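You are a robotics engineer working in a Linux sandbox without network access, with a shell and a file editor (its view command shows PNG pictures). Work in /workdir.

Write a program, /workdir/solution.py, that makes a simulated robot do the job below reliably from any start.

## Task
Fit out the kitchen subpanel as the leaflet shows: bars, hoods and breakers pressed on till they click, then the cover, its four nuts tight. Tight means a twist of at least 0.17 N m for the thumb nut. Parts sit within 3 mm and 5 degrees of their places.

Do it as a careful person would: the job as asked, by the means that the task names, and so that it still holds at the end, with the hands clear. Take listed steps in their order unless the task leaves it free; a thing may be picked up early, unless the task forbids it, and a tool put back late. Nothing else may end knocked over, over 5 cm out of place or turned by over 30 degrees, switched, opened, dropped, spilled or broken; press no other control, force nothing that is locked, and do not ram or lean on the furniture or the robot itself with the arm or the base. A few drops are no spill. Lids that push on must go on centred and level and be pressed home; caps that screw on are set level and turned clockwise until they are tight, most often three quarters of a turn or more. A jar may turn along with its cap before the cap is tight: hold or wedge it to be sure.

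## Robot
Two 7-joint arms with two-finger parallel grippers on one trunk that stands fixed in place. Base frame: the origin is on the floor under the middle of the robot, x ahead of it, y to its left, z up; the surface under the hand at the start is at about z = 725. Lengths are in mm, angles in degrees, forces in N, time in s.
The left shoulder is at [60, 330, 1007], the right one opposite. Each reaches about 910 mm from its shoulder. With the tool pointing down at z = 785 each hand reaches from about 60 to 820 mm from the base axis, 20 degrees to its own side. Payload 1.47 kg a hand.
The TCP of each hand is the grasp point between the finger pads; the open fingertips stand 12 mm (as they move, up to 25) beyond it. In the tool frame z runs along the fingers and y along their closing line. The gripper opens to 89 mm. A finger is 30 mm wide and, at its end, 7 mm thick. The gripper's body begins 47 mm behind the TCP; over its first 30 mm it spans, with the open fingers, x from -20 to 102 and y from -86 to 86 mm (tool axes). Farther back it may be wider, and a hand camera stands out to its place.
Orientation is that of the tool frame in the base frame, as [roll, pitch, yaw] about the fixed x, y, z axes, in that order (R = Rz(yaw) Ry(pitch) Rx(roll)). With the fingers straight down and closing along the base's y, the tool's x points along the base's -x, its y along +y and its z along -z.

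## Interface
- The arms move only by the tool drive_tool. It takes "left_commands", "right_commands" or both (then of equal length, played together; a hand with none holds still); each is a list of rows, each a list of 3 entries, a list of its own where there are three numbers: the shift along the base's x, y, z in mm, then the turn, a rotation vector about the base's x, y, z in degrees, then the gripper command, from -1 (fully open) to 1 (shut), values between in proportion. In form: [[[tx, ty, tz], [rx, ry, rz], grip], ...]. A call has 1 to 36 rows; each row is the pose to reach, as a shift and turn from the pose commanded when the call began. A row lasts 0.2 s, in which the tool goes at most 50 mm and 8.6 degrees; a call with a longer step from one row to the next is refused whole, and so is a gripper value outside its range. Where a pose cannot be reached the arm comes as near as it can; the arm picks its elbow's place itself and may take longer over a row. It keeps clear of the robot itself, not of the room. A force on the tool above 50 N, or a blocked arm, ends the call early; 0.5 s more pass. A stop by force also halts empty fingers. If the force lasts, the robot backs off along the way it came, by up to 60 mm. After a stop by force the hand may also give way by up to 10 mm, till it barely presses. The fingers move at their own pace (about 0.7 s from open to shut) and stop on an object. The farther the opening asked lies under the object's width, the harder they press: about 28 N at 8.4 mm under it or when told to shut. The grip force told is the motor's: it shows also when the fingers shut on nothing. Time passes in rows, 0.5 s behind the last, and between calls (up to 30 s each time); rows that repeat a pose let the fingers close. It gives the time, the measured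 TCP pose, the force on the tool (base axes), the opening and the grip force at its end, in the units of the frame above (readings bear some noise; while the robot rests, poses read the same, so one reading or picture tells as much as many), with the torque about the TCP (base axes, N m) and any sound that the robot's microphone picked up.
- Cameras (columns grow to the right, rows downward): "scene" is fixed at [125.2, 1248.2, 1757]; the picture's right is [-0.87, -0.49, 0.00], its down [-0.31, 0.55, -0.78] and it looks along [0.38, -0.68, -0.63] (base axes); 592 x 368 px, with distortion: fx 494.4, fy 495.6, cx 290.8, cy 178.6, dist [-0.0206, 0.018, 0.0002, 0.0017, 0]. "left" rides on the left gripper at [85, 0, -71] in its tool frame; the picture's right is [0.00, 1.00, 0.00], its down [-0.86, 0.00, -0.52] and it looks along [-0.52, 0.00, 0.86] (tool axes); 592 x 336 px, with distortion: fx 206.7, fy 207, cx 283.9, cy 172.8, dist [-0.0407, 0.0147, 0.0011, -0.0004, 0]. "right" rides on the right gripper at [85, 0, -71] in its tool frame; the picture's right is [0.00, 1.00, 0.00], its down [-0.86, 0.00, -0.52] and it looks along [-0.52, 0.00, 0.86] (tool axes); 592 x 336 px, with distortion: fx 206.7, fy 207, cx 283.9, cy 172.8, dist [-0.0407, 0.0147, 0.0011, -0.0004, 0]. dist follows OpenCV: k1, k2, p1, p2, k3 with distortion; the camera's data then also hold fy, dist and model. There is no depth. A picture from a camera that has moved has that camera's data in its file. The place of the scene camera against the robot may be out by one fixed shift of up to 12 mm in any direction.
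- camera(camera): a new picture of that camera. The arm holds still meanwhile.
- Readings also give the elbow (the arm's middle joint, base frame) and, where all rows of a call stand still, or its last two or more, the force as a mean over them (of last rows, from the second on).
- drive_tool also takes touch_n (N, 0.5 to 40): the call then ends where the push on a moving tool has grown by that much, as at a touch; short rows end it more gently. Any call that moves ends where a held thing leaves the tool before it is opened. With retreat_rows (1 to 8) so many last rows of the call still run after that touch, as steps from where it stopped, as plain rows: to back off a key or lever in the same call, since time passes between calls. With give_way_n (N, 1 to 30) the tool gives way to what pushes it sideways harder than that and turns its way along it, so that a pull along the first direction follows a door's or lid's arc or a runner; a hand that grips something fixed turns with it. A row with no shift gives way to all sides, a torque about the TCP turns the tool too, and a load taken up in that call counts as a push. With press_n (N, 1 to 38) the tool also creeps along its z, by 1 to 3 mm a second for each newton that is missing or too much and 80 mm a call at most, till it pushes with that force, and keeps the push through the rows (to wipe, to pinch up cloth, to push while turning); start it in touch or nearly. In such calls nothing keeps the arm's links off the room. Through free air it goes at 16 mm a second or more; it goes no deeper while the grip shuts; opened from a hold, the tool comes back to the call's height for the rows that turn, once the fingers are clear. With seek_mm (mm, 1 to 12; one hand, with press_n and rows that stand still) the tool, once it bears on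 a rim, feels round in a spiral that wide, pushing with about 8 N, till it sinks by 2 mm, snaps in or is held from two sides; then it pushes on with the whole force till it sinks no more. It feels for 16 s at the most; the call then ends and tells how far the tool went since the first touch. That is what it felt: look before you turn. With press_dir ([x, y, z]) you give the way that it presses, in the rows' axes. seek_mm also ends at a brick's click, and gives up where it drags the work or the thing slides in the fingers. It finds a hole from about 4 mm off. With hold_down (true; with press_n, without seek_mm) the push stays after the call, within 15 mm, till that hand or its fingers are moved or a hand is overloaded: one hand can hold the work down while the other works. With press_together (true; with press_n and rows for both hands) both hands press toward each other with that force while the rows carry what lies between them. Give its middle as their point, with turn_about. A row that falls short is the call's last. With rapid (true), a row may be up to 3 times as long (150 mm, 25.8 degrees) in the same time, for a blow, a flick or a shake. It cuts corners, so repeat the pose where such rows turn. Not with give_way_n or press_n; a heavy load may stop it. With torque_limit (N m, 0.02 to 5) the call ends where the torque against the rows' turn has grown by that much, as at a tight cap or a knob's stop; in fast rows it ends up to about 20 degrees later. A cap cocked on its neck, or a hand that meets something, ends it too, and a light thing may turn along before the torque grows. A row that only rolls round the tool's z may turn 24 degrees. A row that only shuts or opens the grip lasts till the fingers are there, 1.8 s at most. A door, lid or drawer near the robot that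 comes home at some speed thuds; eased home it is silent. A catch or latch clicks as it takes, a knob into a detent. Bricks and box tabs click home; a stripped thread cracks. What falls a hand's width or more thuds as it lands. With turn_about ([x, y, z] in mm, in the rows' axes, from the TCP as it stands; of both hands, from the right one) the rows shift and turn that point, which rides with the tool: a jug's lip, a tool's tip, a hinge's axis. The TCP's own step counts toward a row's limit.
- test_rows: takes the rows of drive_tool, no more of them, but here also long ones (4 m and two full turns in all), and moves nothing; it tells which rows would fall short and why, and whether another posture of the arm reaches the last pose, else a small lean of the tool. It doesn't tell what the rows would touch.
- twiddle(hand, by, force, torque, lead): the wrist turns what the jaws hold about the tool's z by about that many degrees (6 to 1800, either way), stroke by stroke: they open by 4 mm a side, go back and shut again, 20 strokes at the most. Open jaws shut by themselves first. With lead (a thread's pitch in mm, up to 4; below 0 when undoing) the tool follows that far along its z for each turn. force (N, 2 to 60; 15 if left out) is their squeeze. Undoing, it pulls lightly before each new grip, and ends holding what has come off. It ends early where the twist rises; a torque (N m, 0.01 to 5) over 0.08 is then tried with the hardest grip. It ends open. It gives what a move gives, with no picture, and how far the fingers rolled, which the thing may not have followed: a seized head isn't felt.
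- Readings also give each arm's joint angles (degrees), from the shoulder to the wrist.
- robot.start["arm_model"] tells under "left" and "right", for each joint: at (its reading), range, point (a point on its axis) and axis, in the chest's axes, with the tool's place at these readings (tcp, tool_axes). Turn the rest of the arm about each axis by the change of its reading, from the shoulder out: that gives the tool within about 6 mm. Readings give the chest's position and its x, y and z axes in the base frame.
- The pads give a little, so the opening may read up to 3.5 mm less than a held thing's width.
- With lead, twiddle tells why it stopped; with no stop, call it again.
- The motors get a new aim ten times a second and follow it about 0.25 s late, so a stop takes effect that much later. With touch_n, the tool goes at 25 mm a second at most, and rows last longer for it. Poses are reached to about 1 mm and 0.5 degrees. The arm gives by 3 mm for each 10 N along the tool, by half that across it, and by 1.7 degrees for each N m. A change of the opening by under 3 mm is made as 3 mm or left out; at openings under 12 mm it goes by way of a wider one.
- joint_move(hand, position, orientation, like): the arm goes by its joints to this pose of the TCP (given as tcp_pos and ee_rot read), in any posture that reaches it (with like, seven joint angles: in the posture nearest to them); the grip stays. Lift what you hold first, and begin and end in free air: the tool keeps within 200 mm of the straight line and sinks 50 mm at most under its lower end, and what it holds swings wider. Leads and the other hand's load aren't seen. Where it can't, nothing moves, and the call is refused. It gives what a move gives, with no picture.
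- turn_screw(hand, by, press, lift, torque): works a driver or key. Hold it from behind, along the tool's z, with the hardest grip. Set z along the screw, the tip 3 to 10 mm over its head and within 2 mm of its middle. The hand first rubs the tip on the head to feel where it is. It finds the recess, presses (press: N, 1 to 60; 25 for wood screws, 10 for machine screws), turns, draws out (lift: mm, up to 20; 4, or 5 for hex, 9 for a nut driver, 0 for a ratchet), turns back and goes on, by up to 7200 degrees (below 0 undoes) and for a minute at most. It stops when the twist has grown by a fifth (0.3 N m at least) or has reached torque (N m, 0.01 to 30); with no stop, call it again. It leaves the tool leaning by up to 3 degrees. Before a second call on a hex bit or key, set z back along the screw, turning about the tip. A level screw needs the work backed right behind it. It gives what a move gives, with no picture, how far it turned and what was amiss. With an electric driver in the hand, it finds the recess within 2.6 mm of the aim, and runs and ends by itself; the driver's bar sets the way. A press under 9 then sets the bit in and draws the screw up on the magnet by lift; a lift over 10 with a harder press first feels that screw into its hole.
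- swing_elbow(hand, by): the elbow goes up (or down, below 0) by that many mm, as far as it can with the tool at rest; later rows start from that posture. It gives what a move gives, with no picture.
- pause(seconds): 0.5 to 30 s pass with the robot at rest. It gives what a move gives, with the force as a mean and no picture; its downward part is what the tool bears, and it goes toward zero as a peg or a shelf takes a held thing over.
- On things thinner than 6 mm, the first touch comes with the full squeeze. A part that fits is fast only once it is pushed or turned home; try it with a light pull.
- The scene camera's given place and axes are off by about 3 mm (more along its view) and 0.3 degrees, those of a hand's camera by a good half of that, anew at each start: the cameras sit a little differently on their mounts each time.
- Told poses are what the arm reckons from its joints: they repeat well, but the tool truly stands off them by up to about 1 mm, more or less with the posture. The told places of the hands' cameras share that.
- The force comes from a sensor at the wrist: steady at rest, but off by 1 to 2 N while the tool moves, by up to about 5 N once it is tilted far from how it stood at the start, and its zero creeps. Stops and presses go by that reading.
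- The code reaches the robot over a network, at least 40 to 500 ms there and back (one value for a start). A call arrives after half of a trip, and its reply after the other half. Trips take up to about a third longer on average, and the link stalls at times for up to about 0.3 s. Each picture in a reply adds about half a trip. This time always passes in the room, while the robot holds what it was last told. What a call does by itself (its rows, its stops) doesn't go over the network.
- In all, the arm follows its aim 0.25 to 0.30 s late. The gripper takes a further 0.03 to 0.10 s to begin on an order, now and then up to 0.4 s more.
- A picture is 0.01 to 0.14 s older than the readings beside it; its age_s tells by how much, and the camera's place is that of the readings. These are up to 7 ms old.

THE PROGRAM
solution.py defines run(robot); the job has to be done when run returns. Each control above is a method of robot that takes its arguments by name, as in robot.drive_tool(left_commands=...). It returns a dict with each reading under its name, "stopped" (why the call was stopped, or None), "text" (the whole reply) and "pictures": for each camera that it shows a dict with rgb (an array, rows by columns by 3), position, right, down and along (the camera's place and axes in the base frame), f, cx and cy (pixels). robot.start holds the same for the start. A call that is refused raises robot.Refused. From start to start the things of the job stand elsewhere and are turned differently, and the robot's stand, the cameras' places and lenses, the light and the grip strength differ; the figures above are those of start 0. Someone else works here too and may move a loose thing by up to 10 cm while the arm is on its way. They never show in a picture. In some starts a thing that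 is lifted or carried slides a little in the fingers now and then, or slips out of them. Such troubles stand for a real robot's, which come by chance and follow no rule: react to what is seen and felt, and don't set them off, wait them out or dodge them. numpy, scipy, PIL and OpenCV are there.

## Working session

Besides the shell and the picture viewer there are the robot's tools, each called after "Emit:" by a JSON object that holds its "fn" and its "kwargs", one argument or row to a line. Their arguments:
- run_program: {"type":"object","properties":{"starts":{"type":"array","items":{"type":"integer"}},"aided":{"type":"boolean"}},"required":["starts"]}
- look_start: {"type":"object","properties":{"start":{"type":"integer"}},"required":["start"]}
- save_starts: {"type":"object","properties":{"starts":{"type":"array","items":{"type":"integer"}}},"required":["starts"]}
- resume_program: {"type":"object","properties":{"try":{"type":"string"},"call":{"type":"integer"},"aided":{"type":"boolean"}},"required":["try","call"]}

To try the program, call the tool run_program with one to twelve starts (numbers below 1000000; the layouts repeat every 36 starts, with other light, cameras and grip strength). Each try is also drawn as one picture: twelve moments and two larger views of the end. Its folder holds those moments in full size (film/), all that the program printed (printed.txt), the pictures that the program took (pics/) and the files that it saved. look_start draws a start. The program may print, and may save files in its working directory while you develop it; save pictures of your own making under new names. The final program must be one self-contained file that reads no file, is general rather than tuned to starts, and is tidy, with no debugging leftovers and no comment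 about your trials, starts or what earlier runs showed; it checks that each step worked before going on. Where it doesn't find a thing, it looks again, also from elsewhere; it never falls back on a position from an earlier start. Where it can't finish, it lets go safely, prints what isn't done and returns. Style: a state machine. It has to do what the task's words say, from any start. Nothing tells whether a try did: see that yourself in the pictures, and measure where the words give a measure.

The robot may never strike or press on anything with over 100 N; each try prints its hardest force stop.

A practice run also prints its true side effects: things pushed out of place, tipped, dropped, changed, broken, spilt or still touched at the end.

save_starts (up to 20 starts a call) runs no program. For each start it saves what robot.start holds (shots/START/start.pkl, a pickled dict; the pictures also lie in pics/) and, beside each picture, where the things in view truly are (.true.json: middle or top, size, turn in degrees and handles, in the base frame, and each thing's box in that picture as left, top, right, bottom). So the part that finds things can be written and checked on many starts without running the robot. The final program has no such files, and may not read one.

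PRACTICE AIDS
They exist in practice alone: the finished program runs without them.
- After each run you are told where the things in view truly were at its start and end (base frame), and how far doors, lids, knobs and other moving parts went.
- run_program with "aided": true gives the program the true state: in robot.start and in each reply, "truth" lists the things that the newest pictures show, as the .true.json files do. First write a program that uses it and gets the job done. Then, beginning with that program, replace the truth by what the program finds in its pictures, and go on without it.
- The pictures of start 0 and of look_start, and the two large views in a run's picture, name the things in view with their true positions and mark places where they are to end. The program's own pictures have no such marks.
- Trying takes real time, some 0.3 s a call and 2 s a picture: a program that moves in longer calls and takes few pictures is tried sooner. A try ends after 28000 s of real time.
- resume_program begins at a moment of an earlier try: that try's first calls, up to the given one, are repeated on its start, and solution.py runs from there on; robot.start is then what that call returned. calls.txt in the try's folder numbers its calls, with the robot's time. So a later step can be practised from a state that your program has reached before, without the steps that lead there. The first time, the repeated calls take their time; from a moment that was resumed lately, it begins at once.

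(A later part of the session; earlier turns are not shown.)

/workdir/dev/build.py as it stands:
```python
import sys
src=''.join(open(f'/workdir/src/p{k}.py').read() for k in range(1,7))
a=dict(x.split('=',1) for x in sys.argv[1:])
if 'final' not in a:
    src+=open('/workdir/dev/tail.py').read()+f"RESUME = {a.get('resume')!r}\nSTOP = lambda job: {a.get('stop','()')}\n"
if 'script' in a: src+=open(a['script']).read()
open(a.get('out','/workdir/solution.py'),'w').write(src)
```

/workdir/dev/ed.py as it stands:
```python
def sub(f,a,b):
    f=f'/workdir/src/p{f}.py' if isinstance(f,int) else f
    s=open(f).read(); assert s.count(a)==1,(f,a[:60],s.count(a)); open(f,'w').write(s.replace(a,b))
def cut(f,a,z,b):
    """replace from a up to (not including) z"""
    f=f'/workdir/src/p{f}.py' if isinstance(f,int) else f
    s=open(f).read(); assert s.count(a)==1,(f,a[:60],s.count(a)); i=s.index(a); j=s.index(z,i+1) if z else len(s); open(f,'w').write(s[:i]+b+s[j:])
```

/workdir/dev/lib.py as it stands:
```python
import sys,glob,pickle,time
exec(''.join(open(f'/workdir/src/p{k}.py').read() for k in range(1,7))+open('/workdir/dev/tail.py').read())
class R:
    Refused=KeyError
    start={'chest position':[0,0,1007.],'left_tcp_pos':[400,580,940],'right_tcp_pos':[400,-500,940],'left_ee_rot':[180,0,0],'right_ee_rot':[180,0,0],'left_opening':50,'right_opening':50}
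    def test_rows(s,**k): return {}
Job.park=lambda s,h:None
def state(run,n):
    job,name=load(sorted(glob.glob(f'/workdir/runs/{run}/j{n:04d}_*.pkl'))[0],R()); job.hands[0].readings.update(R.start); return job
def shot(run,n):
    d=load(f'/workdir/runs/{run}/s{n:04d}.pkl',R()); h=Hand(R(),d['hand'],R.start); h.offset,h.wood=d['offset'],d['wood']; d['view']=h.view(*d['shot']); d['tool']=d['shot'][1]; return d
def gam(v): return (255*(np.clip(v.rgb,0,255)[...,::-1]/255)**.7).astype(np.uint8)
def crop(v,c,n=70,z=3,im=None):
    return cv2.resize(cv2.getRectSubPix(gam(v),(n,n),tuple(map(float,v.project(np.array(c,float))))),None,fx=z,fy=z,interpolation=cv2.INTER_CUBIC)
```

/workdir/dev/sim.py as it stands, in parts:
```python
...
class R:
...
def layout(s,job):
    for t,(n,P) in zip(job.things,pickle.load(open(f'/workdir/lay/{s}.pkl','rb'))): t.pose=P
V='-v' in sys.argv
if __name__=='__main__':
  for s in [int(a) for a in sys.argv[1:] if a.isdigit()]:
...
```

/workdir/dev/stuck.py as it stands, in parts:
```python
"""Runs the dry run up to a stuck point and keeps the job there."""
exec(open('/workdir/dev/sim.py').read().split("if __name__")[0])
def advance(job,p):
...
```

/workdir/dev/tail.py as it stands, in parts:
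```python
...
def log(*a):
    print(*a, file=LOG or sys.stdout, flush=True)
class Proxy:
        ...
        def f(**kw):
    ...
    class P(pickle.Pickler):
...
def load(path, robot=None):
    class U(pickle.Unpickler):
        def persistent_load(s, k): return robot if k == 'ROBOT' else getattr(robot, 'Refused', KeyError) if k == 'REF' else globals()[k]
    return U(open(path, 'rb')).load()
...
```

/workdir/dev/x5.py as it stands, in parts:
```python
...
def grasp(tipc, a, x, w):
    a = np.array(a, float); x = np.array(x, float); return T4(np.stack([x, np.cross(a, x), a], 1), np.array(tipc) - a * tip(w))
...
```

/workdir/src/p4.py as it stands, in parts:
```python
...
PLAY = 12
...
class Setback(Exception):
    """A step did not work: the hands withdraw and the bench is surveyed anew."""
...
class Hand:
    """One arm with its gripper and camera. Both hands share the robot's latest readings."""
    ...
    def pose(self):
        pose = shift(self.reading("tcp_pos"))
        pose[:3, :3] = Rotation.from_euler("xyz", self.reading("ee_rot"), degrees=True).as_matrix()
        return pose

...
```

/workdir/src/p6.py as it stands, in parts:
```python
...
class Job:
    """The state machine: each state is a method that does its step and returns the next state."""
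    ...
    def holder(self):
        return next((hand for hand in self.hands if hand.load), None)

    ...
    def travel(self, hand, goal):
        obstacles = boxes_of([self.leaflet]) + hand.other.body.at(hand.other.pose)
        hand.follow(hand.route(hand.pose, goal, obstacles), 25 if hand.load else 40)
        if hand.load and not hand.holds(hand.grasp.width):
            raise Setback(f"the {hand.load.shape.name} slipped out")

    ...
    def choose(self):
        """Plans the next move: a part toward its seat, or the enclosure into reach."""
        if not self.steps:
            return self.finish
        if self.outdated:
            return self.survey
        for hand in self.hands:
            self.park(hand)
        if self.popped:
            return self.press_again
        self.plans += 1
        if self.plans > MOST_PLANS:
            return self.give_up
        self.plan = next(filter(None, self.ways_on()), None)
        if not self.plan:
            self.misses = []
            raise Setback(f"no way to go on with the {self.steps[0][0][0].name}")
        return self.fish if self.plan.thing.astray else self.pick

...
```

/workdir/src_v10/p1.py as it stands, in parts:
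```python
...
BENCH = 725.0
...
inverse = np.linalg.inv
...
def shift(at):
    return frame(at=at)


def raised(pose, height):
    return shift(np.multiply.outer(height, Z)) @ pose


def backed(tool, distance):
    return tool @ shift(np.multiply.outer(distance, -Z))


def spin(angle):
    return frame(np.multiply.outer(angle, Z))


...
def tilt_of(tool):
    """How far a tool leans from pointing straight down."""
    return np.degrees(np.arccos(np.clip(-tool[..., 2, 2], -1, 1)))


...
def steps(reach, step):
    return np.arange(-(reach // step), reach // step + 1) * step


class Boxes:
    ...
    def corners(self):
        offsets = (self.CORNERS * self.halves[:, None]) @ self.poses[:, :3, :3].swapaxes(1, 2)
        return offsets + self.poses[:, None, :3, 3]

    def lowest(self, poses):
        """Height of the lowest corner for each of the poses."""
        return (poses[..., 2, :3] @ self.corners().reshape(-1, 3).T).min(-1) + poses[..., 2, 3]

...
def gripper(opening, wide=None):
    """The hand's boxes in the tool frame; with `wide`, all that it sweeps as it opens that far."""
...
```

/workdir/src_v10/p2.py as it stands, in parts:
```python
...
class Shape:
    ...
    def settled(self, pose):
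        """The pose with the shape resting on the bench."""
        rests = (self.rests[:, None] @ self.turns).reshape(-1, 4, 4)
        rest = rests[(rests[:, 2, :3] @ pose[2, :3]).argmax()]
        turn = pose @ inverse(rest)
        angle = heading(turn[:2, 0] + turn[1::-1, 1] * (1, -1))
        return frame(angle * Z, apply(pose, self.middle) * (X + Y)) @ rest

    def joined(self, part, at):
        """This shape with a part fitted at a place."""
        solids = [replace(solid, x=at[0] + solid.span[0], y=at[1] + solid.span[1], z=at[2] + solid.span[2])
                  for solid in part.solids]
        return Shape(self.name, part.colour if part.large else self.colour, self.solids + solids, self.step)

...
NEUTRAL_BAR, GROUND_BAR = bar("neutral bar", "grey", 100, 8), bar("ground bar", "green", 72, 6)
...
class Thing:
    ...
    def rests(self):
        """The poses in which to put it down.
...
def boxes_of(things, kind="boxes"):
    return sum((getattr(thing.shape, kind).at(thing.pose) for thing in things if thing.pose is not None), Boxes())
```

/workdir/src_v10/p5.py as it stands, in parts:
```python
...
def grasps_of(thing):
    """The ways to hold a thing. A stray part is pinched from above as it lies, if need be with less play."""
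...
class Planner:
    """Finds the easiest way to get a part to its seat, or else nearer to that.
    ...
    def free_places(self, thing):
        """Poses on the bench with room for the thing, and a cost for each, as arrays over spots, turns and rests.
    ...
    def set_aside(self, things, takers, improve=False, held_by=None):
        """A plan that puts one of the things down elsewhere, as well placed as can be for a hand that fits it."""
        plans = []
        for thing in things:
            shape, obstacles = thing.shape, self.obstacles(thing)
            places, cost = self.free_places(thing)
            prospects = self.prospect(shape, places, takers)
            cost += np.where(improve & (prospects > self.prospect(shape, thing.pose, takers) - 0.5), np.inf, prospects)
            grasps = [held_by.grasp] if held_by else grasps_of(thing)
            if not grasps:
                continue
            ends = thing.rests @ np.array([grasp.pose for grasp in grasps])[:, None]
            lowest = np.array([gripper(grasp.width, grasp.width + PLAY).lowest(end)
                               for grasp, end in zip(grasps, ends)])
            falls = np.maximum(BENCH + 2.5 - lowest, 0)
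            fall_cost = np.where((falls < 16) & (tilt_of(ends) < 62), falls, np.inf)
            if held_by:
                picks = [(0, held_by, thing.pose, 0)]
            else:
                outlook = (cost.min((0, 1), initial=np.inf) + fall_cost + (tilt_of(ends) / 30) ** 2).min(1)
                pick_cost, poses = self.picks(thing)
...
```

```bash
cd /workdir && export OMP_NUM_THREADS=1 OPENBLAS_NUM_THREADS=1; cat > dev/w9.py <<'E'
exec(open('/workdir/dev/lib.py').read())
for run,n in (('042_start146',41),('042_start144',41),('042_start145',48)):
    job=state(run,n); hand=job.holder; thing=hand.load; P=Planner(job)
    print(run,'astray',thing.astray,'w',hand.grasp.width,'area',job.area.tolist(),'blocked',job.blocked, hand.grasp.pose.round(1).tolist())
    places,cost=P.free_places(thing); print(places.shape,np.isfinite(cost).sum((0,1)))
    ends=thing.rests@hand.grasp.pose; lowest=gripper(hand.grasp.width,hand.grasp.width+PLAY).lowest(ends); print('tilt',tilt_of(ends),'falls',BENCH+2.5-lowest)
E
python3 dev/w9.py
```

```text
042_start146 astray False w 22 area [[402.8030195775478, -331.1124519765109], [831.5155415470203, 673.4298819656468]] blocked [] [[-1.0, 0.0, 0.0, -42.4], [0.0, 0.0, 1.0, -21.3], [0.0, 1.0, -0.0, 10.1], [0.0, 0.0, 0.0, 1.0]]
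(306, 12, 2, 4, 4) [842 774]
tilt [ 90. 180.] falls [ 92.5 314.8]
042_start144 astray False w 22 area [[414.3283378810818, -346.2175597528369], [898.8392830802762, 764.3055313785437]] blocked [] [[-1.0, 0.0, 0.0, 41.6], [0.0, 0.0, 1.0, -21.2], [0.0, 1.0, 0.0, 11.0], [0.0, 0.0, 0.0, 1.0]]
(490, 12, 2, 4, 4) [1700 1586]
tilt [ 90. 180.] falls [ 91.5 314.7]
042_start145 astray False w 22 area [[414.606730991468, -219.6450609800131], [866.9481803691124, 784.6446251449905]] blocked [] [[-1.0, 0.0, 0.0, -39.8], [0.0, 0.0, 1.0, -15.6], [0.0, 1.0, -0.0, 10.9], [0.0, 0.0, 0.0, 1.0]]
(324, 12, 2, 4, 4) [774 714]
tilt [ 90.  179.8] falls [ 91.9 309.5]
```

```bash
cd /workdir && export OMP_NUM_THREADS=1 OPENBLAS_NUM_THREADS=1; PYTHONPATH=dev python3 - <<'E'
from ed import *
sub(5,'''            grasps = [held_by.grasp] if held_by else grasps_of(thing)
            if not grasps:
                continue
            ends = thing.rests @ np.array([grasp.pose for grasp in grasps])[:, None]
''','''            grasps, rests = [held_by.grasp] if held_by else grasps_of(thing), thing.rests
            if not grasps:
                continue
            if held_by:
                like_turns = shape.turns[tilt_of(rests[:, None] @ shape.turns @ held_by.grasp.pose).argmin(1)]
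                rests, places = rests @ like_turns, places @ like_turns
            ends = rests @ np.array([grasp.pose for grasp in grasps])[:, None]
''')
E
cat > dev/w10.py <<'E'
"""For every planned move of a layout: can the holder(s) put the part down again after a setback?"""
import sys; A=sys.argv[1:]; sys.argv=sys.argv[:1]
src=open('/workdir/dev/sim.py').read(); exec(src[:src.index("if __name__")])
import collections; C=collections.Counter()
for s in map(int,A):
    job=Job(R()); layout(s,job); rng=np.random.default_rng(s); bad=[]
    c=boxes_of([job.panel,*job.loose]).corners().reshape(-1,3)[:,:2]; job.area=np.array([c.min(0),c.max(0)])
    while job.steps:
        st=job.choose(); p=job.plan; t=p.thing; old=t.pose
        if t is not job.panel and p.grasp.width:
            holds=[(p.hand,p.grasp,raised(p.pose,100))]+([(p.hand.other,p.second,p.site)] if p.site is not None else [])
            for hand,g,pose in holds:
                slide=rng.choice([0,-4,10]); astray=rng.random()<.25
                t.pose=pose; t.astray=astray; hand.load=t; hand.grasp=replace(g,pose=backed(g.pose,slide))
                ok=Planner(job).set_aside([t],job.hands,held_by=hand); C[t.shape.name,bool(ok)]+=1
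                if not ok: bad.append((t.shape.name,int(slide),astray,round(float(tilt_of(pose@g.pose))),pose[2,:3].round(1).tolist()))
                hand.load=hand.grasp=None; t.pose=old; t.astray=False
        if p.seat:
            job.loose.remove(t); job.panel.shape=job.panel.shape.joined(t.shape,p.seat); job.steps[0].remove((t.shape,p.seat)); job.steps=[x for x in job.steps if x]; job.plans=0; job.stops=[]
        else:
            t.pose=t.shape.settled(p.goal) if p.grasp.width and t is not job.panel else p.goal; p.grasp.width and job.stops.append(t.middle)
    print(s,bad,flush=True)
print(sorted(C.items()))
E
(python3 dev/w10.py $(seq 0 17) > /tmp/w10a.txt 2>&1 &); timeout 570 python3 dev/w10.py $(seq 18 35) > /tmp/w10b.txt 2>&1; sleep 5; cat /tmp/w10a.txt /tmp/w10b.txt
```

```text
0 [('neutral bar', -4, True, 45, [-0.0, 0.7, 0.7])]
1 [('neutral bar', -4, True, 45, [-0.0, 0.7, 0.7])]
2 [('ground bar', 10, True, 45, [-0.0, -0.7, 0.7])]
3 []
4 [('ground bar', -4, True, 45, [-0.0, -0.7, 0.7])]
5 []
6 []
7 []
8 []
9 []
10 [('single breaker', 0, True, 60, [1.0, -0.0, 0.3])]
11 [('ground fault breaker', -4, True, 53, [0.8, -0.0, 0.6])]
12 []
13 []
14 []
15 [('ground fault breaker', -4, True, 53, [0.8, -0.0, 0.6])]
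16 [('neutral bar', -4, True, 45, [-0.0, 0.7, 0.7]), ('ground bar', -4, True, 60, [-0.0, -0.9, 0.5])]
17 []
[(('cover', True), 18), (('double breaker', True), 38), (('ground bar', False), 3), (('ground bar', True), 36), (('ground fault breaker', False), 2), (('ground fault breaker', True), 72), (('hood', True), 36), (('neutral bar', False), 3), (('neutral bar', True), 33), (('nut', True), 90), (('single breaker', False), 1), (('single breaker', True), 146)]
18 []
19 [('single breaker', 10, True, 60, [0.9, -0.0, 0.5])]
20 [('neutral bar', 0, True, 45, [-0.0, 0.7, 0.7])]
21 []
22 []
23 []
24 [('ground bar', -4, True, 45, [-0.0, 0.7, 0.7])]
25 [('neutral bar', 0, True, 45, [-0.0, 0.7, 0.7])]
26 [('neutral bar', -4, True, 45, [-0.0, 0.7, 0.7])]
27 [('neutral bar', 10, True, 45, [-0.0, 0.7, 0.7])]
28 [('ground bar', 10, True, 45, [-0.0, 0.7, 0.7])]
29 [('neutral bar', -4, True, 45, [-0.0, 0.7, 0.7]), ('ground bar', -4, True, 45, [-0.0, -0.7, 0.7])]
30 [('neutral bar', 0, True, 45, [-0.0, 0.7, 0.7])]
31 [('ground bar', -4, True, 53, [-0.0, -0.8, 0.6])]
32 []
33 []
34 []
35 [('single breaker', 10, True, 60, [0.9, -0.0, 0.5])]
[(('cover', True), 18), (('double breaker', True), 37), (('ground bar', False), 4), (('ground bar', True), 38), (('ground fault breaker', True), 74), (('hood', True), 39), (('neutral bar', False), 6), (('neutral bar', True), 28), (('nut', True), 92), (('single breaker', False), 2), (('single breaker', True), 144)]
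```

```bash
cd /workdir && export OMP_NUM_THREADS=1 OPENBLAS_NUM_THREADS=1; PYTHONPATH=dev python3 - <<'E'
from ed import *
sub(6,'''        if not self.plan:
            raise Setback(f"no place to put the {hand.load.shape.name} down")
''','''        if not self.plan:
            self.travel(hand, hand.home)
            raise Setback(f"no way to put the {hand.load.shape.name} down from where it was held")
''')
s=open('dev/w10.py').read()
s=s.replace("ok=Planner(job).set_aside([t],job.hands,held_by=hand); C","ok=Planner(job).set_aside([t],job.hands,held_by=hand)\n                if not ok: t.pose=hand.home@inverse(hand.grasp.pose); ok=Planner(job).set_aside([t],job.hands,held_by=hand); C['second']+=1\n                C").replace("astray=rng.random()<.25","astray=rng.random()<.7").replace("sorted(C.items())","sorted(C.items(),key=str)")
open('dev/w10.py','w').write(s)
E
(python3 dev/w10.py $(seq 0 17) > /tmp/w10a.txt 2>&1 &); timeout 570 python3 dev/w10.py $(seq 18 35) > /tmp/w10b.txt 2>&1; sleep 15; cat /tmp/w10a.txt /tmp/w10b.txt | grep -v '\[\]$'
```

```text
[('second', 25), (('cover', True), 18), (('double breaker', True), 38), (('ground bar', True), 39), (('ground fault breaker', True), 74), (('hood', True), 36), (('neutral bar', True), 36), (('nut', True), 90), (('single breaker', True), 147)]
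[('second', 29), (('cover', True), 18), (('double breaker', True), 37), (('ground bar', True), 42), (('ground fault breaker', True), 74), (('hood', True), 39), (('neutral bar', True), 34), (('nut', True), 92), (('single breaker', True), 146)]
```

```bash
cd /workdir && cat > dev/y9.py <<'E'

import random as _random, inspect as _inspect
RNG = _random.Random(); LEFT = [9]; FLIPS = [1]; DONE = set()
def fault(key, p):
    job = STATE['job']
    if LEFT[0] and key not in DONE and job.setbacks < 3 and RNG.random() < p:
        LEFT[0] -= 1; DONE.add(key); log('!! injected', key); print('inject', key); return True
def caller(): return [f.function for f in _inspect.stack()[2:5]]
_survey = Job.survey
def survey(self):
    nxt = _survey(self)
    for t in self.loose:
        if t.shape is NEUTRAL_BAR and t.pose is not None and not t.astray and abs(t.pose[2, 2]) < 0.3 and FLIPS:
            FLIPS.pop(); m = t.middle; t.pose = shift(m) @ spin(180) @ shift(-m) @ t.pose; log('!! flipped the belief')
    return nxt
Job.survey = survey
_cg = Job.check_grasp
def check_grasp(self, hand, view):
    name = hand.load.shape.name; where = caller()[0]
    if fault(('grasp', where, name), 0.25 if name == 'cover' else 0.06): raise Setback('injected')
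    _cg(self, hand, view)
Job.check_grasp = check_grasp
_cp = Job.check_panel
def check_panel(self, view):
    where = caller()[0]
    if fault(('panel', where), 0.02 if where == 'sight' else 0.3): raise Setback('injected')
    _cp(self, view)
Job.check_panel = check_panel
_holds = Hand.holds
def holds(self, width):
    where = caller()[0]
    if where in ('hand_over', 'pick') and fault(('holds', where), 0.12 if where == 'hand_over' else 0.03): return False
    return _holds(self, width)
Hand.holds = holds
_descend = Job.descend
def descend(self, hand, tool):
    where = caller()[0]; r = _descend(self, hand, tool)
    if where == 'put_down' and fault(('descend', where), 0.1): return 30.0
    return r
Job.descend = descend
_init = Job.__init__
def init(self, robot):
    _init(self, robot); RNG.seed(str(robot.start['left_tcp_pos']))
Job.__init__ = init
E
python3 dev/build.py script=dev/y9.py
```

```text
(no output)
```

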